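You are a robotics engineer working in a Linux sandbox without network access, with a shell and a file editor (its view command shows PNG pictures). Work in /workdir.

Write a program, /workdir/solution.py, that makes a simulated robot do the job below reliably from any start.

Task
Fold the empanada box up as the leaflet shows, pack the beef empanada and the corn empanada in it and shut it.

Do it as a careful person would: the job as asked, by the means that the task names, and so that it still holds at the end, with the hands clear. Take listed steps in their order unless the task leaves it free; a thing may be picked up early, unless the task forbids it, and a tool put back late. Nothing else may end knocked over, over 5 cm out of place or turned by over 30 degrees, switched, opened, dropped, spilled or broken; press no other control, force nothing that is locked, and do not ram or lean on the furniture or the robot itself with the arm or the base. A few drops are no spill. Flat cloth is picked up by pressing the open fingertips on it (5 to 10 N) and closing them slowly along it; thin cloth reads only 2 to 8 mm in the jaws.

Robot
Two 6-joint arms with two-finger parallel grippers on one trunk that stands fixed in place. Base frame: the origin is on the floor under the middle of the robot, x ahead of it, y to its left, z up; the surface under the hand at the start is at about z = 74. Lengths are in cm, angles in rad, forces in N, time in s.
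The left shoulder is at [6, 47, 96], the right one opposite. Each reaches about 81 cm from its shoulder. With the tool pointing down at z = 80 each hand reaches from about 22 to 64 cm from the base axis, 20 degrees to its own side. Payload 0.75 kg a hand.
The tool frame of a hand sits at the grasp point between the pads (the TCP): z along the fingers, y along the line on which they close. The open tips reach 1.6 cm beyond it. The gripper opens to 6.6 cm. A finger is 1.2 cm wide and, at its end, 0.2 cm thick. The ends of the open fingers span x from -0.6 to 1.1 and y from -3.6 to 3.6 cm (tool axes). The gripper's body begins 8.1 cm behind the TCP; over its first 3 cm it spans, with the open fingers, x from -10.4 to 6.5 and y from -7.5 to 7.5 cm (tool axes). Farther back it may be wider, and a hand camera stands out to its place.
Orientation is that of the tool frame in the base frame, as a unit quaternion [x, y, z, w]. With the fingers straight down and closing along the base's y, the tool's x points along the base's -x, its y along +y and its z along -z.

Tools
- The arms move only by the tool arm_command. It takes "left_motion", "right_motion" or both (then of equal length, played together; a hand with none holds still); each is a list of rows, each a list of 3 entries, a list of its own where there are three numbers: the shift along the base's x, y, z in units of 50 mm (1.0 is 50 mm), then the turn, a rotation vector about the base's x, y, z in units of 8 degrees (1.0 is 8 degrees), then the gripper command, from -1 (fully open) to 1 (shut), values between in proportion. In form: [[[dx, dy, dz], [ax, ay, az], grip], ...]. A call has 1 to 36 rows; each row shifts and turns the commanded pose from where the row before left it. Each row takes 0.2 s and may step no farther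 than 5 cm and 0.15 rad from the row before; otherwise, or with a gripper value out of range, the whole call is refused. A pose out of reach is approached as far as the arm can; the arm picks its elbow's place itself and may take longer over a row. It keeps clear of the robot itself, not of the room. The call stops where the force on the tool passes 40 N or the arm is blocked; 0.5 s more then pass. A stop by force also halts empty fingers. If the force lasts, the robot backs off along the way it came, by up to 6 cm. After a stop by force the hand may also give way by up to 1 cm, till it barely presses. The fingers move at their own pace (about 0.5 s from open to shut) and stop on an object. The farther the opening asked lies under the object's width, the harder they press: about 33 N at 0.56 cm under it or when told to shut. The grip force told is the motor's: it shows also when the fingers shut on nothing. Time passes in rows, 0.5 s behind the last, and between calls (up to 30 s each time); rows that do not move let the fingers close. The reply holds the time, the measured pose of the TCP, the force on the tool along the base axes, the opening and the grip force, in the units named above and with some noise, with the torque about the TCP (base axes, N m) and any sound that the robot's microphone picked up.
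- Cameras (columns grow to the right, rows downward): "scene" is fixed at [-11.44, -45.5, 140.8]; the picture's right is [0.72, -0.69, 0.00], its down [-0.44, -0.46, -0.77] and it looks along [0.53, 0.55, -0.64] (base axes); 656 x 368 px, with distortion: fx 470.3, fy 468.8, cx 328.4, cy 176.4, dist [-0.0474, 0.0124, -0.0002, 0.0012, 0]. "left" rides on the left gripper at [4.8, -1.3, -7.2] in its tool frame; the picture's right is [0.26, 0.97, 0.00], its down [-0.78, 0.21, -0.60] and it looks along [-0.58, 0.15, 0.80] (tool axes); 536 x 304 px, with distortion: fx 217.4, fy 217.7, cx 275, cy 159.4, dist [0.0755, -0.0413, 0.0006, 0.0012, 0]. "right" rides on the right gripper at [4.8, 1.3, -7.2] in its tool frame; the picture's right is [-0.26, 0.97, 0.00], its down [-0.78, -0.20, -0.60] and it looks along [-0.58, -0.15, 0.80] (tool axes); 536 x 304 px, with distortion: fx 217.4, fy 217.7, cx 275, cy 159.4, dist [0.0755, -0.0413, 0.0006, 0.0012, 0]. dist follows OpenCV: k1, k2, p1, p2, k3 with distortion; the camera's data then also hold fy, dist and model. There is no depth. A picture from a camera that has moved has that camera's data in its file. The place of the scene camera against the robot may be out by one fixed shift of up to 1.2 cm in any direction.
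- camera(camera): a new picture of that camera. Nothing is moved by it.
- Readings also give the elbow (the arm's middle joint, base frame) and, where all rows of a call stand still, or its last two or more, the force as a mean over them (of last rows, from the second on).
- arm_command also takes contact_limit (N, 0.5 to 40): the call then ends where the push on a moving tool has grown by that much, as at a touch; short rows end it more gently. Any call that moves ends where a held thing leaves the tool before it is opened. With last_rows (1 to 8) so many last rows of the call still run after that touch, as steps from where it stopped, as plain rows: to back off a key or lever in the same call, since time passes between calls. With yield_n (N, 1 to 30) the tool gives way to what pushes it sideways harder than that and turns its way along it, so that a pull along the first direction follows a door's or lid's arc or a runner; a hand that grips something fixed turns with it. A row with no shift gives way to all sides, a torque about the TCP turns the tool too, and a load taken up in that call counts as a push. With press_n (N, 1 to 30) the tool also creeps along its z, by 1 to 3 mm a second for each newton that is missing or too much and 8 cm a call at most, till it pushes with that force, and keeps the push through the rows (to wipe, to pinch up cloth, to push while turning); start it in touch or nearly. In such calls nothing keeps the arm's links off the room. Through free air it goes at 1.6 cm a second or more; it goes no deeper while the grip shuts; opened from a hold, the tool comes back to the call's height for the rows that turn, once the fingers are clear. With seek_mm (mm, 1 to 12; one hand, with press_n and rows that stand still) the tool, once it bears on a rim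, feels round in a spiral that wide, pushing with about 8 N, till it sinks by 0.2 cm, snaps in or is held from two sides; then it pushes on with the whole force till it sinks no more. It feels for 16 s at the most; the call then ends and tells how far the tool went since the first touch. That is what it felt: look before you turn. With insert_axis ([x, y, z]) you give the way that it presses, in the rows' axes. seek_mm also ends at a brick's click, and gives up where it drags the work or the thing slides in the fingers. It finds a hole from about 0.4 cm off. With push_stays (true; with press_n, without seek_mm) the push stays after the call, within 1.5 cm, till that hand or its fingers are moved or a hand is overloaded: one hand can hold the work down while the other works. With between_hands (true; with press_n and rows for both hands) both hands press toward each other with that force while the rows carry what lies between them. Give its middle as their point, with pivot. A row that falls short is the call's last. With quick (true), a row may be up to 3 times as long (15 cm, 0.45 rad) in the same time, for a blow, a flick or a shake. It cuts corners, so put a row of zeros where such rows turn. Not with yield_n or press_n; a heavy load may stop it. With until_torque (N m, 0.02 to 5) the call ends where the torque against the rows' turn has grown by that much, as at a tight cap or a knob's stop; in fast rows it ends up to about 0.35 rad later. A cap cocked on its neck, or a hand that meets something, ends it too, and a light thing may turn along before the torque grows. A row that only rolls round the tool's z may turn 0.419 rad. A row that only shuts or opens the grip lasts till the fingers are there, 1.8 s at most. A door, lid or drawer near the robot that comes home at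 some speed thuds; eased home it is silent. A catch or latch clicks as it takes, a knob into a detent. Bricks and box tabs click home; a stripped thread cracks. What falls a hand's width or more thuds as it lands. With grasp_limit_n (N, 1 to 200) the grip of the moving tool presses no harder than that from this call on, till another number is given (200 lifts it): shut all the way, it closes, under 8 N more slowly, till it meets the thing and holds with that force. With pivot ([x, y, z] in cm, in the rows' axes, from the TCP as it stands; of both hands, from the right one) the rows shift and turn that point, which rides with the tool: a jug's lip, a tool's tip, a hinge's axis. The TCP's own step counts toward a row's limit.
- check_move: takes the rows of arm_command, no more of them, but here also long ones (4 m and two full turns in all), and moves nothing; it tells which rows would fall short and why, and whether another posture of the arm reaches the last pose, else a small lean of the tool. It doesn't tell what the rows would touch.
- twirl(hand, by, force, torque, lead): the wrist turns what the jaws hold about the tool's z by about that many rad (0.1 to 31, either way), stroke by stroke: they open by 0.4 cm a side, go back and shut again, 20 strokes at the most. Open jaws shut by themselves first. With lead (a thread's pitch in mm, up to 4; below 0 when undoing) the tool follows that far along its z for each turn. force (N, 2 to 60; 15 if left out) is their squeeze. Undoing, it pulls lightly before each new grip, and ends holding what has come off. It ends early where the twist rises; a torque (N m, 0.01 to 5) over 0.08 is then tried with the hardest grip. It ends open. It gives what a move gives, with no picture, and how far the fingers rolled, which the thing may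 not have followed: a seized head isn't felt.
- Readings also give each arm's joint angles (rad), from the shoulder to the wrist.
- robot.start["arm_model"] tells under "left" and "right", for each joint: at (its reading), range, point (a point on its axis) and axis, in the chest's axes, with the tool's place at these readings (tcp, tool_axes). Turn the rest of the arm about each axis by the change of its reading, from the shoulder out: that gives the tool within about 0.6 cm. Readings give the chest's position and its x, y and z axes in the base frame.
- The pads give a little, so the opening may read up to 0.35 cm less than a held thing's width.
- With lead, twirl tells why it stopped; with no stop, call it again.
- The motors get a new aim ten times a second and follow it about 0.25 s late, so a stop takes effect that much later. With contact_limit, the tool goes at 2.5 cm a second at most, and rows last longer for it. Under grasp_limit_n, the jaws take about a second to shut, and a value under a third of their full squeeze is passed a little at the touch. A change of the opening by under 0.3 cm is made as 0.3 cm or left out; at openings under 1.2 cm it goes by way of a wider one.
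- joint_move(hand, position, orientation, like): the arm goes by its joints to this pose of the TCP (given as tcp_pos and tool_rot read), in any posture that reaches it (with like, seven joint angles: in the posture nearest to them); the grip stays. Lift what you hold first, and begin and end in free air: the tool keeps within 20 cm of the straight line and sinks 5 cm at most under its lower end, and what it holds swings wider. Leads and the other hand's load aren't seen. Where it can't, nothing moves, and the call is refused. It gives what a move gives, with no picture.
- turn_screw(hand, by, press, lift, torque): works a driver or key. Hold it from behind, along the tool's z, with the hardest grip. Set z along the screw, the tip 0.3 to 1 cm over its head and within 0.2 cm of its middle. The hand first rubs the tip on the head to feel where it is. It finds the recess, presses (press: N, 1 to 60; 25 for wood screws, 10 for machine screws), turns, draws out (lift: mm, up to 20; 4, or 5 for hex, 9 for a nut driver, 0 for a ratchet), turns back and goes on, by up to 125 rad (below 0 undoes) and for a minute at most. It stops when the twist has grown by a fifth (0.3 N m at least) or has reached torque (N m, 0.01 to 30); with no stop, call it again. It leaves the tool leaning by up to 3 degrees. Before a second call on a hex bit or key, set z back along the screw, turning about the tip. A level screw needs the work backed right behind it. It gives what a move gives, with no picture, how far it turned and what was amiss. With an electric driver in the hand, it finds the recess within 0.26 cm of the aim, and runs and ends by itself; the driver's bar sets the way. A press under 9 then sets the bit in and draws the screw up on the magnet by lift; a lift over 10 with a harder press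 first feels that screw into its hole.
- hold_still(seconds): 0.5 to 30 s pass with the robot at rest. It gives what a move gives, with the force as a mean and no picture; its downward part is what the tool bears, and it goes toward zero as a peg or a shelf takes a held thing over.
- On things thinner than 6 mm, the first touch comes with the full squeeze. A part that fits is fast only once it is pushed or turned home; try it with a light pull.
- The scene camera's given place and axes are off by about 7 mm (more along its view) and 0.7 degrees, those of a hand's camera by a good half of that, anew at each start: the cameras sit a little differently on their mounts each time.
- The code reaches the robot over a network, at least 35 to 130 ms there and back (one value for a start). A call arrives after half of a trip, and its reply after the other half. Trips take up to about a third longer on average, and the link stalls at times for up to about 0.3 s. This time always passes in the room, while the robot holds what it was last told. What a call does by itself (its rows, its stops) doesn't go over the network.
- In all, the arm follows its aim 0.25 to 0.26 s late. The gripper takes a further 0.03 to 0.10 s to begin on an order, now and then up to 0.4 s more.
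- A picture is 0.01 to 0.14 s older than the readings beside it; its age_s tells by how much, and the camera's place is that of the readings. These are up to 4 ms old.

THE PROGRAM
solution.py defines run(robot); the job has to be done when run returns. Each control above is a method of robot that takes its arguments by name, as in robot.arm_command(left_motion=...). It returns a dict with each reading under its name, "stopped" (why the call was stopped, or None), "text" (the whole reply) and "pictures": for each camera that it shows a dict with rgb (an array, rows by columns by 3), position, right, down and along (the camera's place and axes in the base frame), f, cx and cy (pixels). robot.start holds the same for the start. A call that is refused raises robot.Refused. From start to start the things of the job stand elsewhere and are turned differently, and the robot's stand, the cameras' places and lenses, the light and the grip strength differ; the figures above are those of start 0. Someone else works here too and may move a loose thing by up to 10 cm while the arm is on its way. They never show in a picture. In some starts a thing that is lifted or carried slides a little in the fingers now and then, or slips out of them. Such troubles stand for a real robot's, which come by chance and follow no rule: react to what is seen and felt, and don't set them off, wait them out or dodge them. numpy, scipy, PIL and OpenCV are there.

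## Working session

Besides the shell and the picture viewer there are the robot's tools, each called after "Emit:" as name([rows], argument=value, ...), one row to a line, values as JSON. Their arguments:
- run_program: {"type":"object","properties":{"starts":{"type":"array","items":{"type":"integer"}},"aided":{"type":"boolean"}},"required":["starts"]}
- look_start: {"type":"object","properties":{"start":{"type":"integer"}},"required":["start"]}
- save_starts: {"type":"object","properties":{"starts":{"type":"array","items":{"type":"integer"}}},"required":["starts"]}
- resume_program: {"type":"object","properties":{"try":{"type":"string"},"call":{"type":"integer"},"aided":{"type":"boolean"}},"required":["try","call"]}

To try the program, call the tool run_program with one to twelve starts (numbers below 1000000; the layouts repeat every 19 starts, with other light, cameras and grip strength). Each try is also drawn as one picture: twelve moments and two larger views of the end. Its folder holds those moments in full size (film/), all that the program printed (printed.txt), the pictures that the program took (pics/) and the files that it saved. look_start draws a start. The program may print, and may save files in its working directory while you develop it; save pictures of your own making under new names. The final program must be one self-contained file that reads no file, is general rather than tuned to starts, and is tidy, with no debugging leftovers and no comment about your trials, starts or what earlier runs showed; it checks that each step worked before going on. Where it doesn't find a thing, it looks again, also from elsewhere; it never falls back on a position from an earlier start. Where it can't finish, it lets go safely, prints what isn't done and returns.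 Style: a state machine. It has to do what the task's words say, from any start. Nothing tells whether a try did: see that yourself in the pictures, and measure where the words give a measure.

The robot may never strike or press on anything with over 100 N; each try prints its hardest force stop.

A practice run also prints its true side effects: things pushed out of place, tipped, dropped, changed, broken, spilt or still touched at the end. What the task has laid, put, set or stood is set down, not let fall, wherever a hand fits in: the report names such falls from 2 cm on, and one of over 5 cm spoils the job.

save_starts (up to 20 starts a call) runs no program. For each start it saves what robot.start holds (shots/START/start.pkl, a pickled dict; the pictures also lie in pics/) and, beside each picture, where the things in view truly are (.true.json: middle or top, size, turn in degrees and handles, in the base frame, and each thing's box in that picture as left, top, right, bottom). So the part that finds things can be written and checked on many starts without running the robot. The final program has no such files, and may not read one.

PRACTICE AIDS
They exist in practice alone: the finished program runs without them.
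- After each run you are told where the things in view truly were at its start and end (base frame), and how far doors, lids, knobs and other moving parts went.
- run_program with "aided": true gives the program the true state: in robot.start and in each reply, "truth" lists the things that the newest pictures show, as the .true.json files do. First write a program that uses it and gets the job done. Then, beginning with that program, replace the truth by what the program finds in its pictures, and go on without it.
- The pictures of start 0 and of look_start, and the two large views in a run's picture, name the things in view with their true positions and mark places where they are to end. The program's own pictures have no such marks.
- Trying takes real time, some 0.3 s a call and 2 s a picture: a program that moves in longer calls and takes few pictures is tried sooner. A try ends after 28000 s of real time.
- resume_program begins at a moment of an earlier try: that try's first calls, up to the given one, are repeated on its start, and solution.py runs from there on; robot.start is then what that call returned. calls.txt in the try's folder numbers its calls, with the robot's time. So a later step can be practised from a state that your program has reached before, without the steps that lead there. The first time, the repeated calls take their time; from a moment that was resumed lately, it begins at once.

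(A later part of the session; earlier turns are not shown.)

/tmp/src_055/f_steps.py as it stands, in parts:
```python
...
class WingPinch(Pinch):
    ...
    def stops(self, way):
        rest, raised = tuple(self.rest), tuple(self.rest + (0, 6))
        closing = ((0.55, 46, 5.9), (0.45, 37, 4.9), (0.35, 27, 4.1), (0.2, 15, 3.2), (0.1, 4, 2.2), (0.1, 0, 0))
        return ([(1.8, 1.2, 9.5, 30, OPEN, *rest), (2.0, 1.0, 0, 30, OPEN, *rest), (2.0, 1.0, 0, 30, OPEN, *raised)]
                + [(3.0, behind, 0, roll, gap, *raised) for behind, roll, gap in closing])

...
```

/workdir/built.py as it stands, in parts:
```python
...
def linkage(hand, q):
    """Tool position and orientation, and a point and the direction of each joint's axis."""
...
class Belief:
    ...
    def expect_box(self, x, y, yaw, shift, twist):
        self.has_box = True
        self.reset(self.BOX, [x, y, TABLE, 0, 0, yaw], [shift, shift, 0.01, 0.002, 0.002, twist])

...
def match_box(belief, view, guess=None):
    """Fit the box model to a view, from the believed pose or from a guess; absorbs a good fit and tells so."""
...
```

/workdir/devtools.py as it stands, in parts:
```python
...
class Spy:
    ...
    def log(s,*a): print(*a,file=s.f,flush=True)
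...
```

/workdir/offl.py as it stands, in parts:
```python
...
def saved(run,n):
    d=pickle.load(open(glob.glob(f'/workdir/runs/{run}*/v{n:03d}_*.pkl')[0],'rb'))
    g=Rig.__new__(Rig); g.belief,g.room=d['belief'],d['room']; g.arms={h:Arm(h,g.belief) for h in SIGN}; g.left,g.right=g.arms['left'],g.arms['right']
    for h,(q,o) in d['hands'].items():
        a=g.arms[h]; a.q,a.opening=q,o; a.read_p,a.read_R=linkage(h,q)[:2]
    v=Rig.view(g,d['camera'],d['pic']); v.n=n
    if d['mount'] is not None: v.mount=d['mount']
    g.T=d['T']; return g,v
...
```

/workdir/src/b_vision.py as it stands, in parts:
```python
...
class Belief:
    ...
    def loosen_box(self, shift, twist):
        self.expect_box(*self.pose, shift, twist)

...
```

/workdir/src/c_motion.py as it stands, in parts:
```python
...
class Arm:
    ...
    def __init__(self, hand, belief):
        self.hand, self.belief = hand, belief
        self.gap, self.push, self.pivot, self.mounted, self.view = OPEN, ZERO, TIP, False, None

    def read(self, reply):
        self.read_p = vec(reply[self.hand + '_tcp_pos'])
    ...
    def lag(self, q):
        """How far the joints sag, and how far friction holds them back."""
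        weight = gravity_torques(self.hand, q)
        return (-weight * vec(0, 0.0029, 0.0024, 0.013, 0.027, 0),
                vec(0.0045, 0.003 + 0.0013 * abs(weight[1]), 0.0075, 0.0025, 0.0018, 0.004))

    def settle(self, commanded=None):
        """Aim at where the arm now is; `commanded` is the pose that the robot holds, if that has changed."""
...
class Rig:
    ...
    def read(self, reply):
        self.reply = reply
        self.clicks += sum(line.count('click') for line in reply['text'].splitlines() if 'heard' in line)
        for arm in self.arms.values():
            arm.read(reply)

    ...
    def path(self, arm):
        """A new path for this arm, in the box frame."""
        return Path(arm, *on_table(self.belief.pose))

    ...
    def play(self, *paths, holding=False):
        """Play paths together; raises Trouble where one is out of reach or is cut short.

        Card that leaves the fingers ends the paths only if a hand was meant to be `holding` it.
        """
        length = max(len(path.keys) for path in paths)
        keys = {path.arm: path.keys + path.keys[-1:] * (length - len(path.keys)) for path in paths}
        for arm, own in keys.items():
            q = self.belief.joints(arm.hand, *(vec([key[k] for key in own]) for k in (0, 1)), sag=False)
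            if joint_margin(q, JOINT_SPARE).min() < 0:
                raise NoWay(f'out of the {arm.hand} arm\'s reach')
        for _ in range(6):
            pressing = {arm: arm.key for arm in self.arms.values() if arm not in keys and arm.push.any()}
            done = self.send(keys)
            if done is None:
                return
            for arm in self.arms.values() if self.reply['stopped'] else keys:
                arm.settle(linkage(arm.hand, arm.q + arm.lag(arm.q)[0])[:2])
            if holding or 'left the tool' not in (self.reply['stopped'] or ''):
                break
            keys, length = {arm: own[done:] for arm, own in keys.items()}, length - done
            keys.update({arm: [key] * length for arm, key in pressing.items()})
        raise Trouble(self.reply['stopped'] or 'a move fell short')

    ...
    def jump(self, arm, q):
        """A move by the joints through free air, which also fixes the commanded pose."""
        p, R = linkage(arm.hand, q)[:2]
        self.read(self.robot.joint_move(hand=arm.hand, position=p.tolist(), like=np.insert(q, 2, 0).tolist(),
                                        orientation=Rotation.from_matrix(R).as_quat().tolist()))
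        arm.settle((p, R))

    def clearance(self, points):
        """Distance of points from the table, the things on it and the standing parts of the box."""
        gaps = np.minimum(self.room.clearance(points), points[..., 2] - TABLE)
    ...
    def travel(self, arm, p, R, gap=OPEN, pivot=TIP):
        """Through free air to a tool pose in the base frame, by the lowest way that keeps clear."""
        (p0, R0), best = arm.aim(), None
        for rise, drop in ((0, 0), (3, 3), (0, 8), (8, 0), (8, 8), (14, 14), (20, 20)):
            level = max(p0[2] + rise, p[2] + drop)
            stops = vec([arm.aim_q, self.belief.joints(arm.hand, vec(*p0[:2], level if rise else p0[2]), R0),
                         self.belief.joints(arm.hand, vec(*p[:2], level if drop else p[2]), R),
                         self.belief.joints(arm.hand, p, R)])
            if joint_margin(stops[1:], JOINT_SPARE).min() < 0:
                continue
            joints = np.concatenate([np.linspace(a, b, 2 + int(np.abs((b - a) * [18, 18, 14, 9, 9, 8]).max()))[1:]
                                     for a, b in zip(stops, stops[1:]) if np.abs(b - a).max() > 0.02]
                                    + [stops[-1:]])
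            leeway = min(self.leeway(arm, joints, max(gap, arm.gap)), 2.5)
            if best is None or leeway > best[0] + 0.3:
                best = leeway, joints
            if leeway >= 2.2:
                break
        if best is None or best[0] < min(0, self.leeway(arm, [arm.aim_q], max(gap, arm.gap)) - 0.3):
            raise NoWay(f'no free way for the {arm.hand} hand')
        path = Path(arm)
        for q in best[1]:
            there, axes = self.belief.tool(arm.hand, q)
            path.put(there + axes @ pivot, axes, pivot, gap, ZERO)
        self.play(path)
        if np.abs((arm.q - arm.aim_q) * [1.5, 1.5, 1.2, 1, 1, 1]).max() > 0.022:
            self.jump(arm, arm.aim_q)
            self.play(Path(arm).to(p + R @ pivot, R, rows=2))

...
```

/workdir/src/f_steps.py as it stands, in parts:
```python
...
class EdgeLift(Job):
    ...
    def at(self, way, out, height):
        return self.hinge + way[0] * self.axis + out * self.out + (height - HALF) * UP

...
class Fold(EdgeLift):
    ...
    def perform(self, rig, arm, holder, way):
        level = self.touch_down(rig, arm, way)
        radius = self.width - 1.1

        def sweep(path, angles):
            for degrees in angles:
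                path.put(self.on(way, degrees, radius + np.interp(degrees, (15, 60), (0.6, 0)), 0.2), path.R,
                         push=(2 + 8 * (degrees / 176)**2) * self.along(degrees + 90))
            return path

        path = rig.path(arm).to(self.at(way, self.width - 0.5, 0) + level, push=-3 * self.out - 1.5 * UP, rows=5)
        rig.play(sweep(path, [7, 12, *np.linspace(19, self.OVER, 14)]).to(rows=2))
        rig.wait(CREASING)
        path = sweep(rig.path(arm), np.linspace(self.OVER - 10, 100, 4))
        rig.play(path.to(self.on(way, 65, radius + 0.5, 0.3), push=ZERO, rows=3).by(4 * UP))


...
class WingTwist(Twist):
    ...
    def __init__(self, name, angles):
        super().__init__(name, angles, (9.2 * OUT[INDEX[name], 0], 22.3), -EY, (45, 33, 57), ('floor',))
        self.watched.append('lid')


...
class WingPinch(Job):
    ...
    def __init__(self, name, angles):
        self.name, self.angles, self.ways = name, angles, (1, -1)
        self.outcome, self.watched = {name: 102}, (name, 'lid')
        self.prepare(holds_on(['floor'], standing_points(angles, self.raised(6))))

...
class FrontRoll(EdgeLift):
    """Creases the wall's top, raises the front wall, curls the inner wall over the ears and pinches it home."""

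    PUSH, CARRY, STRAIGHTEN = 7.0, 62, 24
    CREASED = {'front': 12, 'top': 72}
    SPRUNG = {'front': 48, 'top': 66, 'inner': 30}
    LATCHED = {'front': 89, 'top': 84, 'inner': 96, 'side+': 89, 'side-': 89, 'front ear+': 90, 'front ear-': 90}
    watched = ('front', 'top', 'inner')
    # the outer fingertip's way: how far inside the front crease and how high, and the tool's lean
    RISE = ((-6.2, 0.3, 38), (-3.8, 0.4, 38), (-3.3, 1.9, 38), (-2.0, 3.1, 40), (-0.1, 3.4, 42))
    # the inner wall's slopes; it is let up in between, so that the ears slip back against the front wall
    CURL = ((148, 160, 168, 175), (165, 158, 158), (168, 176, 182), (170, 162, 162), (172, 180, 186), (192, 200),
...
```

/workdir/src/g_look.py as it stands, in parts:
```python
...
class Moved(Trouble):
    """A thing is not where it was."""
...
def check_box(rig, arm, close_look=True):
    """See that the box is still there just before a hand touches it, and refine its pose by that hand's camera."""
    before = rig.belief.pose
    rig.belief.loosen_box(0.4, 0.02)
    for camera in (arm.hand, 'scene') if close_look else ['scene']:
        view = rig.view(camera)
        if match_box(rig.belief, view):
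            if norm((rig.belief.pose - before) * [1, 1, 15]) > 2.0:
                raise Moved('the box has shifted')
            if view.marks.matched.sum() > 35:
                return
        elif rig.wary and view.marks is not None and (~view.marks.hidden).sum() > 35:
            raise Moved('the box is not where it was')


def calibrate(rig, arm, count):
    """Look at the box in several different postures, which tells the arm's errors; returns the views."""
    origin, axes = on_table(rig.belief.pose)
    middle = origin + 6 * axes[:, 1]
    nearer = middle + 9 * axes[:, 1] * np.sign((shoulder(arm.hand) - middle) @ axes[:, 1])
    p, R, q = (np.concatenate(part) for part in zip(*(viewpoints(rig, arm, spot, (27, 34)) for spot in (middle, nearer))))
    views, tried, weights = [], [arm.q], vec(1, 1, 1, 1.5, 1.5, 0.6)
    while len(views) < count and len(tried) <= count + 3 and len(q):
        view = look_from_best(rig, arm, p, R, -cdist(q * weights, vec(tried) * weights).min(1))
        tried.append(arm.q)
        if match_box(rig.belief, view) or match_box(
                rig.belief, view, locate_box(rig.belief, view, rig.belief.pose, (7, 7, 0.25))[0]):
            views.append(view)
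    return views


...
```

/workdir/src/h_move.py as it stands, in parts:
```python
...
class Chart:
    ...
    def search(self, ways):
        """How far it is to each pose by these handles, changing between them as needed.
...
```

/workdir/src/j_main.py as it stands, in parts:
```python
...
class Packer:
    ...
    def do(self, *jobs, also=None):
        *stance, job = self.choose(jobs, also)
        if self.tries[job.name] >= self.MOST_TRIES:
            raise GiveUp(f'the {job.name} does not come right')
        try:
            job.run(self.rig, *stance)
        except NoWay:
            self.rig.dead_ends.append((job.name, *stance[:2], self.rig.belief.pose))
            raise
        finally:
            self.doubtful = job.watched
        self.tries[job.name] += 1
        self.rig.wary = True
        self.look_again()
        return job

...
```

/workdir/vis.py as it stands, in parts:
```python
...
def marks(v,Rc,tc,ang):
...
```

```bash
cd /workdir && for i in 0 1 5 6 10 12; do echo "--- $i"; awk '/^JOB/{j=$2" "$3$4; w=$0; sub(/.*(left|right) /,"",w); sub(/ hold.*/,"",w)} /CHECK_BOX/{c=$3$4} /touch_down/{t=$4$6} / lift_edge /{ if (j!~/Fold/) {x=$0; sub(/.*\| /,"",x); sub(/^[^ ]* /,"",x); print substr(j,1,18), w, c, t, "->", $4, $6, x}}' runs/062_start$i/log.txt | sed 's/, /,/g' | cut -c1-150; done
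```

```text
--- 0
SideStart backear+ (0,0,-1,26,28) err[0.7,-0.1],-0.1 e[-0.02,-0.05,0.06]F[2,4,7] -> e[-0.05,-0.78,0.6] F[1,14,6] Eb+=51
SideStart backear- (0,0,1,26,0) err[0.3,0.1],0.1 e[0.01,0.06,0.02]F[4,12,8] -> e[-0.28,-0.8,0.52] F[1,15,6] F=0 Eb-=51
FrontRoll top0.64 (0,0,1,22) err[0.2,0.1],0.4 e[0.2,0.02,-0.01]F[1,-0,6] -> e[0.15,1.18,-0.09] F[1,-0,-2] 
FrontRoll top0.64 (0,0,1,22) err[0.3,0.0],0.6 e[0.1,-0.07,-0]F[0,-3,10] -> e[0.09,1.18,-0.14] F[1,-1,-2] F=0.8 T=-0.5
FrontRoll top0.64 (0,0,1,22) err[0.2,0.1],-0.3 e[0.28,-0.06,-0.04]F[3,-1,10] -> e[0.1,1.08,-0.11] F[-0,-1,-2] F=0 T=2.7 I=-1.5
FrontRoll top0.62 (0,0,1,22) err[0.3,0.1],-0.2 e[0.29,-0.18,-0.03]F[2,-2,9] -> e[0.1,0.29,-0.2] F[1,-5,0] F=1.2 T=50 I=14
LidLift lid1.00 (3.5,0,1,22) err[0.5,0.0],-0.7 e[0.11,0.09,-0.01]F[1,4,7] -> e[-0.02,-0.16,0.2] F[1,8,0] L=31 Fl=5.5
--- 1
SideStart backear+ (0,0,-1,14,28) err[0.2,-0.1],0.8 e[0.15,-0.03,-0.05]F[4,-2,7] -> e[-0.04,-0.68,0.31] F[-4,7,3] Eb+=47
SideStart backear- (0,0,-1,14,28) err[-0.1,-0.0],0.6 e[0.33,-0.18,-0.12]F[0,1,9] -> e[0.6,-2.66,-0.41] F[-4,2,-4] S-=0.9 Eb-=70
LidLift lid0.89 (0,0,1,22) err[0.1,-0.0],0.5 e[-0.02,0.14,-0.04]F[-2,-0,7] -> e[-0.24,0.15,0.06] F[-1,8,-0] L=19 Fl=3.2
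FrontRoll top0.75 (0,0,1,22) err[0.1,-0.2],-0.3 e[0.14,-0.2,-0.04]F[6,-4,11] -> e[0.16,1.18,-0.26] F[-0,-1,-3] T=7 I=-1.3 L=33
FrontRoll top0.75 (0,0,1,22) err[0.2,-0.2],0.5 e[0.17,-0.22,-0.04]F[3,-2,10] -> e[0.15,0.2,-0.27] F[2,-5,0] F=2.8 T=48 I=14
--- 5
SideStart frontear (0,0,-1,26,0) err[0.5,0.1],0.1 e[-0.02,-0.23,0]F[-1,-7,7] -> e[-0.22,0.56,0.29] F[-1,-10,4] Ef+=49
SideStart backear- (0,0,1,14,0) err[0.7,0.1],0.4 e[-0.05,0.1,0.01]F[2,-1,2] -> e[-0.41,-0.2,0.1] F[-2,8,3] Eb-=44
FrontRoll top0.75 (0,0,1,22) err[0.6,-0.1],-0.1 e[0.27,-0.02,-0.09]F[-1,0,4] -> e[0.32,0.5,0.07] F[1,-6,0] F=3.0 T=52 I=14
LidLift lid1.00 (0,0,-1,22) err[0.5,-0.1],-0.5 e[0.11,0.33,-0.03]F[2,6,12] -> e[0.1,-0.23,0.1] F[2,9,1] L=31 Fl=4.8
--- 6
SideStart backear- (0,0,1,14,28) err[0.4,0.4],0.1 e[0.02,-0.25,-0.13]F[2,-1,6] -> e[0.15,-0.49,0.25] F[1,9,3] Eb-=46
SideStart backear+ (0,0,-1,14,28) err[0.5,0.3],0.3 e[0.2,-0.13,-0.04]F[2,0,10] -> e[0.42,-1.61,-0.21] F[-4,1,-3] Eb+=56
FrontRoll top0.65 (0,0,-1,22) err[0.2,0.3],0.3 e[-0.47,-0.17,-0.06]F[-11,-2,14] -> e[-1.02,3.88,-0.45] F[-5,-2,-0] F=0.9 I=-0.6
FrontRoll top0.65 (0,0,-1,22) err[0.3,0.3],0.2 e[-0.34,-0.13,-0.11]F[-4,-2,11] -> e[-0.26,0.39,-0.25] F[-3,-3,-0] F=0 T=3.8 I=-1.5
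FrontRoll top0.65 (0,0,-1,22) err[0.3,0.3],-0.0 e[-0.4,0.06,-0.09]F[-9,-2,12] -> e[-0.28,1.06,-0.29] F[-2,-5,1] F=0.7 T=62 I=14
LidLift lid1.00 (3.5,0,1,22) err[0.4,0.4],-0.4 e[0.03,-0.02,-0.04]F[-2,4,6] -> e[-0.08,0.09,-0.03] F[-1,8,-1] B=4.4 L=24 Fl=4.2
--- 10
SideStart backear- (0,0,1,26,0) err[-0.9,-0.2],-0.4 e[0.12,-0.03,0.01]F[1,2,10] -> e[-0.14,-0.61,0.11] F[1,12,3] S-=1.1 Eb-=43
SideStart backear+ (0,0,-1,14,28) err[-0.9,-0.1],-0.5 e[0.09,-0.03,-0.03]F[2,-3,5] -> e[-0.63,-1.11,0.26] F[-5,8,-1] Eb+=46
FrontRoll top0.64 (0,0,1,22) err[-1.1,-0.1],-0.6 e[0.2,0.16,-0]F[1,-2,9] -> e[0.19,1.14,-0.04] F[-0,-1,-3] T=8 I=-1.4
FrontRoll top0.64 (0,0,1,22) err[-1.0,-0.2],0.0 e[0.07,0.03,-0.02]F[2,-2,12] -> e[0.12,0.57,-0.15] F[2,-5,-0] F=2.4 T=54 I=14
LidLift lid1.00 (0,0,-1,22) err[-1.0,-0.2],-0.1 e[0.24,0.2,-0.01]F[6,13,22] -> e[0.71,-0.83,-0.33] F[-0,0,-4] 
LidLift lid1.00 (0,0,-1,22) err[-1.1,-0.1],0.0 e[0.24,0.15,0]F[3,8,21] -> e[0.57,-0.82,-0.25] F[-0,0,-3] Fl=1.0
LidLift lid1.00 (0,0,-1,22) err[-1.0,-0.1],0.1 e[0.27,0.16,-0.02]F[-0,2,8] -> e[0.12,-0.22,0.12] F[2,8,0] B=0.6 L=30 Fl=4.7
--- 12
SideStart frontear (0,0,-1,14,28) err[0.0,-0.3],-0.5 e[-0.27,0.05,-0.05]F[-5,-1,6] -> e[-0.24,1.38,1.08] F[-4,-6,7] Ef-=62
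SideStart backear+ (0,0,-1,26,28) err[0.1,-0.6],-0.6 e[0.15,0.12,0.09]F[3,10,11] -> e[0.16,-0.73,0.59] F[1,11,5] Eb+=52
FrontRoll top0.74 (0,0,1,22) err[0.2,-0.7],0.0 e[0.18,-0.04,-0.01]F[1,-0,7] -> e[0.1,0.5,-0.1] F[3,-6,2] T=54 I=15
LidLift lid0.99 (3.5,0,-1,22) err[0.2,-0.6],-1.1 e[0.07,0.09,0.05]F[0,5,9] -> e[0.12,-0.21,0.15] F[2,8,0] T=84 L=31 Fl=5.3
```

```bash
cd /workdir && sed -n '/^JOB LidLift/,/^== .* wings/p' runs/062_start10/log.txt | grep -v "fit\|==" | grep "JOB\|JUMP\|touch\|lift_edge\|run" | cut -c1-150 | head -16; echo; sed -n '/^JOB Fold/,/^== .* ears/p' runs/062_start6/log.txt | grep -v " fit\|==\|let_go\| run \|CHECK\|move_box" | sed 's/stopped in row/row/; s/the force on the tool passed its limit//; s/(the readings.*one//' | cut -c1-170 | head -48
```

```text
JOB LidLift lid 1.00 right (0, 0, -1, 22) hold ([-0.0, -0.8], -18) at [33.8, 19.7],175 cpu0
284 run |l e[0.33,-0.16,-0.11] 0.5 F[0,-4,30] | 34.5,20.0,175 
287 touch_down |r e[0.24,0.2,-0.01] 0.8 F[6,13,22] | 34.5,20.0,175 
289 lift_edge |r e[0.71,-0.83,-0.33] 1.1 F[-0,0,-4] |l e[0.32,-0.15,-0.1] 0.3 F[1,-3,30] | 34.5,20.0,175 
295 run |l e[0.23,0.18,0.02] 0.2 F[0,-1,-3] | 34.6,19.9,175 
296 JUMP left [0.005, -0.012, 0.023, -0.001, -0.011, 0.001]
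301 JUMP left [-0.005, -0.021, 0.032, -0.003, -0.015, -0.006]
JOB LidLift lid 1.00 right (0, 0, -1, 22) hold ([-0.0, -0.8], -18) at [33.8, 19.9],175 cpu0
307 run |l e[0.43,-0.21,-0.11] 0.6 F[2,-4,28] | 34.6,19.9,175 
310 touch_down |r e[0.24,0.15,0] 0.4 F[3,8,21] | 34.6,19.9,175 
312 lift_edge |r e[0.57,-0.82,-0.25] 1.0 F[-0,0,-3] |l e[0.42,-0.21,-0.11] 0.5 F[1,-3,27] | 34.6,19.9,175 Fl=1.0
317 JUMP right [-0.015, 0.002, 0.018, -0.008, -0.013, -0.01]
320 run |l e[0.13,-0.09,0.07] 0.2 F[0,-0,-2] | 34.5,19.9,175 
321 JUMP left [0.004, -0.015, 0.021, 0.001, -0.01, 0.002]
JOB LidLift lid 1.00 right (0, 0, -1, 22) hold ([-0.0, -0.8], -18) at [33.8, 19.8],175 cpu0
330 run |l e[0.19,-0.15,-0.12] 0.4 F[2,-4,30] | 34.5,19.9,175 

JOB Fold side- 0.80 left (5.7, 0, 1, 22) hold ([3.3, 16.6], 40) at [29.7, 30.4],200 cpu0
53 touch_down |l e[-0.02,-0.08,-0.16] 0.2 F[-0,1,6] | 29.3,30.0,-160 
54 perform |l e[0.45,-0.16,0.16] 0.8 F[-3,-1,6] | 29.2,30.1,-160 S-=138 Ef-=-2.6 Eb-=-2.0
55 wait 29.2,30.1,-160 S-=141 Ef-=-9 Eb+=1.3 Eb-=-12
56 perform |l e[-0.1,-0.01,0.1] 0.2 F[1,-0,-3] | 29.2,30.1,-160 S-=84 Ef-=-1.1 Eb-=-1.4
62 INSPECT err[0.4, 0.2],0.6 Eb-~10(-1) | 29.1,30.3,-160  cpu2
MOVE left grip [-8.2, -3.5, 1.8] to [46.0, 36.5],161 in 13
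70 INSPECT err[0.4, 0.5],0.0 Eb-~10(-1) | 45.5,35.7,161  cpu1
JOB SideStart back ear+ 0.71 left (0, 0, -1, 14, 28) hold ([-0.0, 25.3], 40) at [45.9, 36.2],161 cpu6
78 INSPECT err[0.4, 0.5],0.0 Eb-~10(-1) | 45.5,35.7,161  cpu1
JOB SideStart back ear+ 0.71 left (0, 0, -1, 14, 28) hold ([-0.0, 25.3], 40) at [45.9, 36.2],161 cpu0
86 touch_down |l e[0.2,-0.13,-0.04] 0.2 F[2,0,10] | 45.5,35.8,161 
87 lift_edge |l e[0.42,-1.61,-0.21] 2.5 F[-4,1,-3] |r e[0.33,0.38,-0.07] 2.0 F[2,-0,25] | 46.1,35.7,160 Eb+=56
88 let_down |l e[-0,-0.16,0.05] 0.2 F[3,-2,2] |r e[0.33,0.39,-0.07] 2.1 F[2,0,22] | 46.1,35.7,160 Eb+=25
89 perform |l e[-0.04,-0.21,0.22] 0.8 F[1,1,2] o0.21/33 | 46.1,35.7,160 Eb+=55
90 perform |l e[-0.13,-0.26,0.36] 0.4 F[2,1,0] o0.19/33 | 46.1,35.7,159 z0.2 t2 B=1.6 S+=15 S-=83 Eb+=58 Eb-=-1.3
91 perform |l e[0.24,-0.53,-0.13] 0.8 F[6,-5,11] | 46.1,35.7,159 B=0 S+=0 Eb+=0
92 wait 46.1,35.7,159 
93 perform |l e[0,-0.13,0.03] 0.1 F[1,-1,-3] | 46.1,35.7,159 S+=7 Eb+=10
99 INSPECT err[0.3, 0.5],0.7 Eb-~9(-1) | 46.4,35.8,159  cpu1
MOVE left grip [-8.2, -3.5, 1.8] to [40.7, 30.3],140 in 6
107 INSPECT err[0.4, 0.5],-0.4 Eb-~9(-1) | 40.3,30.1,140  cpu1
JOB Fold side+ 0.61 left (-5.7, -30, 1, 22) hold ([-3.3, 16.6], 40) at [40.7, 30.6],140 cpu4
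114 touch_down |l e[0.11,0.03,0.03] 0.2 F[7,-1,12] | 40.3,30.1,140 
115 STOP at key 6 row 7 (left hand):  at 42 N  40.3,30.1,140 
115 perform |l e[-0,0,0] 0.0 F[-1,-1,0] | 40.3,30.1,140  row 7 (left hand):  at 42 N 
122 INSPECT err[0.4, 0.3],0.6 Eb-~9(-1) | 40.3,30.1,139  cpu1
JOB Fold side+ 0.58 left (-5.7, -30, 1, 22) hold ([-3.3, 16.6], 40) at [40.7, 30.4],140 cpu0
129 touch_down |l e[0.47,-0.08,-0.04] 0.5 F[12,-0,21] | 40.3,30.2,140 
130 STOP at key 5 row 6 (left hand):  at 57 N  40.3,30.2,140 
130 perform |l e[-0,0,0] 0.0 F[2,0,7] | 40.3,30.2,140  row 6 (left hand):  at 57 N 
137 INSPECT err[0.3, 0.4],-0.3 Eb-~8(-1) | 40.3,30.1,140  cpu1
JOB Fold side+ 0.56 left (-5.7, -30, 1, 22) hold ([-3.3, 16.6], 40) at [40.6, 30.5],140 cpu0
144 touch_down |l e[0.08,-0.05,-0.05] 0.4 F[12,-1,21] | 40.3,30.2,140 
145 STOP at key 5 row 6 (left hand):  at 49 N  40.3,30.2,140 
145 perform |l e[0,-0,0] 0.0 F[4,-1,8] | 40.3,30.2,140  row 6 (left hand):  at 49 N 
152 INSPECT err[0.3, 0.4],-0.3 Eb-~8(-1) | 40.3,30.1,140  cpu1
JOB Fold side+ 0.56 left (-5.7, -30, 1, 22) hold ([-3.3, 16.6], 40) at [40.6, 30.5],140 cpu0
159 touch_down |l e[0,-0.1,-0.04] 0.4 F[6,-0,9] | 40.4,30.2,139 
160 perform |l e[-0.13,-0.17,-0.08] 0.8 F[6,1,4] | 40.5,30.2,139 F=0.7 S+=135 Ef+=-1.1 Eb+=0
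161 wait 40.5,30.2,139 S+=136 Ef+=-2.9 Eb+=-2.5
162 perform |l e[0.02,0.01,-0.07] 0.2 F[1,-0,-4] | 40.5,30.2,139 S+=81 Ef+=-1.2 Eb+=7
168 INSPECT err[0.3, 0.4],0.4 Eb-~8(-1) | 40.4,30.4,139  cpu2
```

```bash
cd /workdir && python3 - <<'EOF'
import re,glob
for f in sorted(glob.glob('runs/062_*/log.txt')):
    dirty={'l':0,'r':0}; out=[]; stops=[]
    for l in open(f):
        if ' STOP ' in l: dirty={k:v+1 for k,v in dirty.items()}; stops.append(job+':'+('F' if 'force' in l else 'L' if 'left the tool' in l else l[20:70]))
        if l.startswith('JOB'): job=l.split()[1]
        if l.startswith('MOVE'): job='move'
        if ' JUMP ' in l: dirty[l.split()[2][0]]=0; out.append('J'+l.split()[2][0])
        m=re.search(r'touch_down \|(.) e\[.*?,.*?,(.*?)\] .* F\[.*?,.*?,(.*?)\]',l)
        if m: out.append(f'{m[1]}{m[3]}'+'*'*dirty[m[1]])
    print(f[5:16],' '.join(out)); print('     stops',' '.join(stops))
EOF
grep -h " STOP " runs/062_start10/log.txt | head -2 | cut -c1-330
```

```text
062_start0/ Jl Jr Jr r7 l8 Jl r8 l8 l6 l10 Jl l10 l9 Jr r7 Jr Jl Jr Jr
     stops FrontRoll:L FrontRoll:L WingPinch:L WingPinch:L
062_start1/ Jl Jr Jl Jl Jr l7 l9 l5 l8 l7 l11 l10 Jr Jl
     stops FrontRoll:L FrontRoll:L
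062_start10 Jl Jr Jl Jr r10 Jl l5 l5 l10 Jl l9 l12 Jl r22* Jl Jl r21* Jr Jl r8 Jr
     stops FrontRoll:L
062_start12 Jl Jr Jl r6 r8 r11 l6 Jr l7 Jr r9 Jl
     stops FrontRoll:L
062_start5/ Jl Jr Jr r7 l2 l2 l25 l2 Jr l4 Jr r12 Jl
     stops FrontRoll:L
062_start6/ Jl Jr l6 l6 l10 l12 l21* l21** l9*** r14*** r11*** Jl r12*** Jl Jr l6 Jr Jl Jr
     stops Fold:F Fold:F Fold:F FrontRoll:L WingPinch:L
266 STOP at key 13 stopped in row 14 (left hand): the held thing left the tool; the commanded pose is now the measured one 34.4,19.7,175 I=50 Ef+=90 Ef-=90
```

```bash
cd /workdir && python3 - <<'EOF'
p='src/c_motion.py'; s=open(p).read()
s=s.replace('''        self.gap, self.push, self.pivot, self.mounted, self.view = OPEN, ZERO, TIP, False, None
''','''        self.gap, self.push, self.pivot, self.mounted, self.view = OPEN, ZERO, TIP, False, None
        self.unsure = False  # after a stop the commanded pose is only known roughly
''')
s=s.replace('''                arm.settle(linkage(arm.hand, arm.q + arm.lag(arm.q)[0])[:2])
''','''                arm.settle(linkage(arm.hand, arm.q + arm.lag(arm.q)[0])[:2])
                arm.unsure = True
''')
s=s.replace('''        arm.settle((p, R))

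    def clearance''','''        arm.settle((p, R))
        arm.unsure = False

    def clearance''')
s=s.replace("        if np.abs((arm.q - arm.aim_q) * [1.5, 1.5, 1.2, 1, 1, 1]).max() > 0.022:","        if arm.unsure or np.abs((arm.q - arm.aim_q) * [1.5, 1.5, 1.2, 1, 1, 1]).max() > 0.022:")
open(p,'w').write(s)
p='src/f_steps.py'; s=open(p).read()
s=s.replace("self.at(way, self.width - 0.5, 0) + level, push=-3 * self.out - 1.5 * UP, rows=5)","self.at(way, self.width - 0.5, 0.1) + level, push=-2 * self.out, rows=6)")
s=s.replace("PUSH, CARRY, STRAIGHTEN = 7.0, 62, 24","PUSH, CARRY, STRAIGHTEN = 10.0, 62, 24")
open(p,'w').write(s)
EOF
cat offl.py; cat > /tmp/m1.py <<'EOF'
import sys; sys.path.insert(0,'/workdir')
from offl import *
import copy
rng=np.random.default_rng(0); res=[]
for run in sorted(glob.glob('/workdir/runs/062_*')):
    L=open(run+'/log.txt').read().split('\n')
    ns=[int(a.split()[0]) for a,b in zip(L,L[1:]) if ' fit ' in a and 'CHECK_BOX' in b]
    for n in ns[::2]:
        g,v=saved(run.split('/')[-1],n); row=[]
        for k in range(2):
            b=copy.deepcopy(g.belief)
            if k:
                a=rng.uniform(0,6.3); d=rng.uniform(2.5,10); b.expect_box(*(b.pose+vec(d*np.cos(a),d*np.sin(a),rng.normal()*0.1)),0.5,0.025)
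            p0=b.pose; v.marks=None; ok=match_box(b,v); m=v.marks
            row+= [0,0,0,0] if m is None else [m.matched.sum(),(~m.hidden).sum(),ok,norm(b.pose-p0)]
        res.append(row+[d])
r=vec(res); r=r[(r[:,1]>35)]
print('still',np.percentile(r[:,0]/r[:,1],[0,2,5,10,25,50,90]).round(2),len(r))
m=r[r[:,5]>35]; print('moved',np.percentile(m[:,4]/m[:,5],[10,50,75,90,95,100]).round(2),len(m))
print([(round(x[4]/x[5],2),int(x[6]),round(x[7],1),round(x[8],1)) for x in m.tolist() if x[4]/x[5]>0.42])
EOF
python3 /tmp/m1.py
```

```text
"rebuild saved views offline"
import sys; sys.path.insert(0,'/workdir')
from devtools import *
def saved(run,n):
    d=pickle.load(open(glob.glob(f'/workdir/runs/{run}*/v{n:03d}_*.pkl')[0],'rb'))
    g=Rig.__new__(Rig); g.belief,g.room=d['belief'],d['room']; g.arms={h:Arm(h,g.belief) for h in SIGN}; g.left,g.right=g.arms['left'],g.arms['right']
    for h,(q,o) in d['hands'].items():
        a=g.arms[h]; a.q,a.opening=q,o; a.read_p,a.read_R=linkage(h,q)[:2]
    v=Rig.view(g,d['camera'],d['pic']); v.n=n
    if d['mount'] is not None: v.mount=d['mount']
    g.T=d['T']; return g,v
def true(g,n): return g.T.get('empanada box '+TN[n],{}).get('now',0)
still [0.34 0.53 0.6  0.68 0.8  0.88 0.97] 161
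moved [0.   0.14 0.3  0.56 0.84 1.15] 157
[(0.46, 0, 0.0, 4.5), (0.51, 0, 0.0, 2.8), (0.46, 0, 0.0, 5.4), (0.43, 0, 0.0, 6.4), (0.89, 1, 2.0, 3.6), (0.89, 1, 2.6, 4.2), (1.0, 1, 1.1, 3.6), (0.8, 1, 2.5, 2.7), (0.7, 1, 1.5, 3.0), (0.56, 0, 0.0, 5.5), (0.45, 0, 0.0, 7.4), (0.73, 1, 1.9, 3.0), (0.46, 0, 0.0, 7.0), (0.55, 0, 0.0, 6.6), (0.57, 0, 0.0, 2.5), (1.08, 1, 1.7, 3.4), (0.98, 1, 2.0, 5.4), (0.96, 1, 0.9, 4.6), (0.83, 1, 0.9, 3.1), (0.44, 0, 0.0, 4.2), (0.47, 0, 0.0, 4.0), (1.15, 0, 0.0, 5.5), (0.47, 0, 0.0, 3.8), (0.51, 0, 0.0, 6.4), (0.8, 0, 0.0, 6.1), (0.84, 0, 0.0, 5.3), (0.86, 0, 0.0, 6.3), (0.46, 0, 0.0, 3.1), (0.53, 0, 0.0, 3.0), (0.45, 0, 0.0, 6.7)]
```

```bash
cd /workdir && python3 - <<'EOF'
p='src/g_look.py'; s=open(p).read()
old=s[s.index("    before = rig.belief.pose\n    rig.belief.loosen_box(0.4, 0.02)"):s.index("def calibrate(rig")]
new='''    before, amiss = rig.belief.pose, False
    rig.belief.loosen_box(0.4, 0.02)
    for camera in (arm.hand, 'scene') if close_look else ['scene']:
        view = rig.view(camera)
        if not match_box(rig.belief, view):
            amiss |= view.marks is not None and (~view.marks.hidden).sum() > 35
        elif norm((rig.belief.pose - before) * [1, 1, 15]) > 2.0:
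            raise Moved('the box has shifted')
        elif view.marks.matched.sum() > 35:
            return
    if amiss and rig.wary:
        raise Moved('the box is not where it was')


'''
s=s.replace(old,new); open(p,'w').write(s)
p='src/j_main.py'; s=open(p).read()
s=s.replace("        self.tries[job.name] += 1\n        self.rig.wary = True\n","        self.tries[job.name] += 1\n        self.troubles.clear()\n        self.rig.wary = True\n")
open(p,'w').write(s)
EOF
for i in 0 1 5 6 10 12; do echo "--- $i"; sed -n '/^JOB LidLift/,/^== .* pack/p' runs/062_start$i/log.txt | grep "INSPECT\|^JOB" | sed 's/err.*\],[-0-9.]* \(.*\)|.*/\1/; s/^JOB \(.....\).*/[\1]/; s/INSPECT //' | tr '\n' ' ' | sed 's/  */ /g'; echo; done; sed -n '/^class Belief/,$p' src/b_vision.py | grep -n -A12 "def expect_angles\|def loosen_box\|def absorb" | cut -c1-170
```

```text
--- 0
[LidLi] 322 [WingT] 336 Fl~38(26) [WingP] 351 Fl~37(26) 359 Fl~37(26) [WingT] 378 Fl~37(17) [WingP] 396 Fl~37(17) 404 Fl~37(17) [FlapT] 417 Fl~37(17) [FlapT] 441 [BackW] 456 Fl~30(34) 
--- 1
[LidLi] 254 263 271 [Front] 291 [Front] 329 [WingT] 346 Fl~45(15) 355 Fl~45(15) [WingT] 369 Fl~45(15) [WingP] 381 Fl~45(15) [WingP] 396 Fl~45(15) 404 L~32(37) Fl~45(15) [WingP] 411 L~30(37) Fl~45(15) [WingP] 426 L~28(36) Fl~45(16) W-~95(100) 434 L~28(37) Fl~45(16) [FlapT] 442 Fl~44(16) [FlapT] 465 473 [BackW] 490 
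--- 5
[LidLi] 344 [WingT] 363 Fl~37(24) [WingP] 378 Fl~36(24) 386 Fl~36(24) [WingT] 400 Fl~36(2) [WingP] 414 Fl~36(3) 422 Fl~36(3) [FlapT] 442 451 [BackW] 468 
--- 6
[LidLi] 354 [WingT] 371 Fl~43(34) [WingP] 390 Fl~43(33) 402 Fl~43(33) [WingT] 417 Fl~43(23) 425 L~26(30) Fl~42(23) [WingP] 442 Fl~42(24) [WingP] 457 Fl~42(23) 465 Fl~42(23) [FlapT] 486 495 [BackW] 514 
--- 10
[LidLi] 304 [LidLi] 327 [LidLi] 346 [WingT] 364 Fl~36(9) [WingP] 379 Fl~36(15) 387 Fl~36(15) [WingT] 401 Fl~36(2) [WingP] 413 Fl~36(2) [WingP] 428 Fl~36(9) 436 Fl~36(9) [FlapT] 457 467 [BackW] 484 
--- 12
[LidLi] 270 278 [WingT] 290 [WingT] 304 Fl~42(24) 312 Fl~41(24) [WingP] 328 Fl~41(24) 336 Fl~41(24) [WingT] 350 Fl~41(24) [WingP] 362 Fl~41(24) [WingP] 377 Fl~41(24) 385 Fl~40(24) [FlapT] 407 417 [BackW] 434 L~36(41) 
45:    def loosen_box(self, shift, twist):
46-        self.expect_box(*self.pose, shift, twist)
47-
48:    def expect_angles(self, degrees, deviation=4):
49-        """Take these hinges to be at about these angles (by name)."""
50-        for name, angle in degrees.items():
51-            self.reset(self.HINGES[[INDEX[name]]], rad(angle), rad(deviation if angle else 1))
52-
53-    def joint_errors(self, hand, q, state):
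54-        sag = np.concatenate([[0], state[self.ARM[hand] + self.SAG], [0]])
55-        return state[self.ARM[hand] + self.OFFSETS] + sag * gravity_torques(hand, q)
56-
57-    def tool(self, hand, q, state=None):
58-        """Where the tool truly is at these joint readings."""
59-        state = self.mean if state is None else state
60-        base = state[self.ARM[hand] + self.BASE]
--
98:    def absorb(self, jacobian, before, change, after):
99-        """Take in a fit that moved a prediction by `change` and narrowed it from `before` to `after`."""
100-        gain = self.spread @ jacobian.T @ np.linalg.inv(before)
101-        self.mean = self.mean + gain @ change
102-        spread = self.spread - gain @ (before - after) @ gain.T
103-        self.spread = (spread + spread.T) / 2
104-
105-    def calibrate_mount(self, view):
106-        fit = fit_mount(view, *view.mount)
107-        if fit is not None:
108-            indices = self.ARM[view.camera] + self.MOUNT
109-            self.mean[indices] = fit[0]
110-            self.spread[np.ix_(indices, indices)] = fit[1]
```

```bash
cd /workdir && python3 - <<'EOF'
p='src/f_steps.py'; s=open(p).read()
s=s.replace("        self.watched.append('lid')\n","        self.watched += ['lid', 'flap']\n")
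s=s.replace("self.outcome, self.watched = {name: 102}, (name, 'lid')","self.outcome, self.watched = {name: 102}, (name, 'lid', 'flap')")
open(p,'w').write(s)
EOF
sed -n '/^== .* pack/,/^== .* shut/p' runs/062_start0/log.txt | grep -v " fit\|==\|let_go\|CHECK" | sed 's/ e\[/ [/' | cut -c1-200 | head -24; for i in 1 5 6 10 12; do sed -n '/^== .* pack/,/^== .* shut/p' runs/062_start$i/log.txt | grep "^JOB\|take\|swing" | sed 's/.*right \(([^)]*)\).*/\1/; s/.* \(o[0-9.]*\/[0-9]*\).*/\1/; s/^[0-9]* take.*//' | tr '\n' ' '; echo;  done; grep -h pastries runs/062_start*/log.txt | awk '{a[NR]=$0} END{}' ; for i in 0 1 5 6 10 12; do grep -h pastries runs/062_start$i/log.txt | tail -1 | cut -c1-200; done
```

```text
  458 pastries [([34.7, -21.5], 33), ([39.2, -30.6], 16)] true [([34.4, -21.6, 76.1], 32.0), ([38.7, -30.7, 76.1], 17.0)]
MOVE left grip [-8.2, -3.5, 1.8] to [35.2, 9.2],-3 in 21
461 move_box |l [-0.11,-0.02,-0.03] 0.3 F[-1,-0,5] o0.18/33 | 37.6,8.7,-163 L=42
463 move_box |l [0.13,0.09,-0.02] 0.5 F[1,-5,-2] o0.18/33 | 34.9,9.1,-2 B=44
464 move_box |l [0.01,0.12,-0.07] 0.4 F[-1,-0,-3] | 34.9,9.1,-2 
468 INSPECT err[0.5, 0.3],0.0  | 34.9,9.1,-2 Eb-=89 cpu1
JOB Pack empanada 1.00 right (-22, 0, 1, -1, -1) hold None at [35.4, 9.4],-2 cpu3
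  471 pastries [([34.7, -21.6], 34), ([38.3, -30.8], 25)] true [([34.4, -21.6, 76.1], 32.0), ([38.7, -30.7, 76.1], 17.0)]
472 take |r [-0.27,-0.16,0.19] 0.7 F[-0,-0,3] | 34.9,9.1,-2 
473 take |r [-0.38,-0.13,0.04] 0.6 F[-3,-1,2] o4.26/2 | 34.9,9.1,-2 
474 take |r [-0.21,-0.07,0.13] 0.2 F[0,0,-3] o4.26/3 | 34.9,9.1,-2 
475 swing |r [-0.08,-0.03,0.07] 0.2 F[-4,-9,0] o4.26/2 | 34.9,9.1,-2 
477 set_down |r [-0.13,-0.08,0.16] 0.3 F[-4,-8,3] o4.26/2 | 34.9,9.1,-2 
478 set_down |r [-0.02,0.07,0.13] 0.5 F[-1,-1,2] o5.46/0 | 34.5,9.0,-4 
479 set_down |r [-0.08,-0.07,0.16] 0.2 F[-1,0,-3] | 34.5,9.0,-4 
  481 pastries [([31.9, 9.2], 81)] true [([31.5, 9.5, 75.6], -93.0), ([38.7, -30.7, 76.1], 17.0)]
  483 pastries [([38.6, -30.6], 27)] true [([31.5, 9.5, 75.6], -93.0), ([38.7, -30.7, 76.1], 17.0)]
JOB Pack empanada 1.00 right (-32, 0, 1, 1, -1) hold None at [35.3, 9.3],-2 cpu0
  485 pastries [([39.0, -30.7], 18)] true [([31.5, 9.5, 75.6], -93.0), ([38.7, -30.7, 76.1], 17.0)]
486 take |r [-0.17,-0.11,0.25] 0.4 F[-3,0,2] | 34.5,9.0,-4 
487 take |r [-0.06,-0.12,0.02] 0.2 F[0,0,0] | 34.5,9.0,-4 
!! pack: Trouble the empanada is not in the fingers @ pack do run take check_hold
492 INSPECT err[0.5, 0.3],0.7  | 34.5,9.0,-4  cpu1
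494 JUMP right [0.001, -0.015, 0.022, -0.003, -0.004, 0.0]
(22, 0, 1, -1, 1)  o4.15/5 o4.12/6 o4.12/5 (22, -15, 1, 1, 1)  o3.74/4 o3.74/4 o3.74/3 
(22, 0, 1, -1, 1)  o4.21/4 o4.21/4 o4.21/3 (32, -8, -1, 1, 1)  o4.15/5 o4.15/5 o4.15/5 
(-32, 0, 1, -1, -1)  o4.2/3 o4.2/4 o4.2/3 (-32, 15, 1, 1, -1)  o3.67/2 o3.57/4 o3.57/4 
(-22, 15, 1, 1, -1)  o3.68/1 o3.74/5 o3.74/5 (22, 0, 1, -1, 1)  o4.16/5 o4.16/4 o4.16/4 
(-22, 0, 1, -1, -1)  o4.17/4 o4.17/4 o4.17/4 (-32, 0, 1, 1, -1)  o4.21/4 o4.21/4 o4.21/3 
  511 pastries [([32.0, 9.5], 89), ([38.3, 9.8], 88)] true [([31.6, 9.4, 75.6], -93.0), ([37.8, 9.6, 75.6], -94.0)]
  521 pastries [([31.1, 11.8], -84), ([37.8, 11.8], -89)] true [([30.7, 11.9, 75.6], -91.0), ([37.5, 12.0, 75.6], -89.0)]
  499 pastries [([32.5, 10.4], -86), ([39.0, 11.4], -87)] true [([32.1, 10.3, 75.6], 94.0), ([38.7, 11.0, 75.6], 94.0)]
  553 pastries [([38.3, 10.4], -89), ([44.7, 11.1], -86)] true [([37.7, 9.9, 75.6], -87.0), ([44.5, 10.6, 75.6], -85.0)]
  514 pastries [([39.2, 10.6], -87), ([32.2, 10.0], -89)] true [([40.0, 10.6, 75.6], -86.0), ([33.2, 9.8, 75.6], 93.0)]
  463 pastries [([31.4, 10.7], -88), ([37.9, 11.6], -87)] true [([31.4, 11.1, 75.6], 94.0), ([37.9, 12.1, 75.6], 95.0)]
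```

```bash
cd /workdir && grep -n "a.opening<6.5" devtools.py | cut -c240-330; sed -n '/^487 take/,/^== .* shut/p' runs/062_start0/log.txt | grep  "pastries\|take\|JOB\|let_go" | cut -c1-200 | head -12; grep -n "^48[5-9]" runs/062_start0/calls.txt | cut -c1-200; python3 - <<'EOF'
import sys; sys.path.insert(0,'/workdir')
import cv2,glob,numpy as np
ims=[cv2.imread(glob.glob(f'/workdir/runs/062_start0/p{n}_*.png')[0]) for n in (471,485)]
f=sorted(glob.glob('/workdir/runs/062_start0/p49[5-9]_right.png')+glob.glob('/workdir/runs/062_start0/p50[0-3]_right.png')); print(f)
ims+=[cv2.imread(x) for x in f[-2:]]
cv2.imwrite('/workdir/v/a.png',np.vstack([np.hstack(ims[:2]),np.hstack(ims[2:4])]))
EOF
```

```text
if a.opening<6.5 and a.opening>0.03 else '')
487 take |r e[-0.06,-0.12,0.02] 0.2 F[0,0,0] | 34.5,9.0,-4 
!! pack: Trouble the empanada is not in the fingers @ pack do run take check_hold
488 let_go |r e[-0.29,-0.15,0.25] 0.4 F[-6,-3,1] | 34.5,9.0,-4 
  497 pastries [([32.1, 9.6], 85)] true [([31.5, 9.5, 75.6], -93.0), ([34.5, -22.8, 76.1], 21.0)]
  499 pastries [([35.0, -22.6], 17)] true [([31.5, 9.5, 75.6], -93.0), ([34.5, -22.8, 76.1], 21.0)]
JOB Pack empanada 1.00 right (-32, 0, 1, 1, -1) hold None at [35.0, 9.3],-3 cpu0
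  501 pastries [([34.8, -22.8], 21)] true [([31.5, 9.5, 75.6], -93.0), ([34.5, -22.8, 76.1], 21.0)]
502 take |r e[-0.09,-0.02,0.15] 0.6 F[-5,-1,1] | 34.5,9.0,-4 
503 take |r e[0.05,-0.02,0.07] 0.3 F[-2,-1,1] o4.21/4 | 34.5,9.0,-4 
504 take |r e[-0.1,-0.06,0.12] 0.3 F[-1,-1,-3] o4.21/3 | 34.5,9.0,-4 
  511 pastries [([32.0, 9.5], 89), ([38.3, 9.8], 88)] true [([31.6, 9.4, 75.6], -93.0), ([37.8, 9.6, 75.6], -94.0)]
485:485 1565.7 s camera
486:486 1568.1 s arm_command
487:487 1574.7 s arm_command
488:488 1577.2 s arm_command
489:489 1582.4 s arm_command
['/workdir/runs/062_start0/p497_right.png', '/workdir/runs/062_start0/p499_right.png', '/workdir/runs/062_start0/p501_right.png']
```

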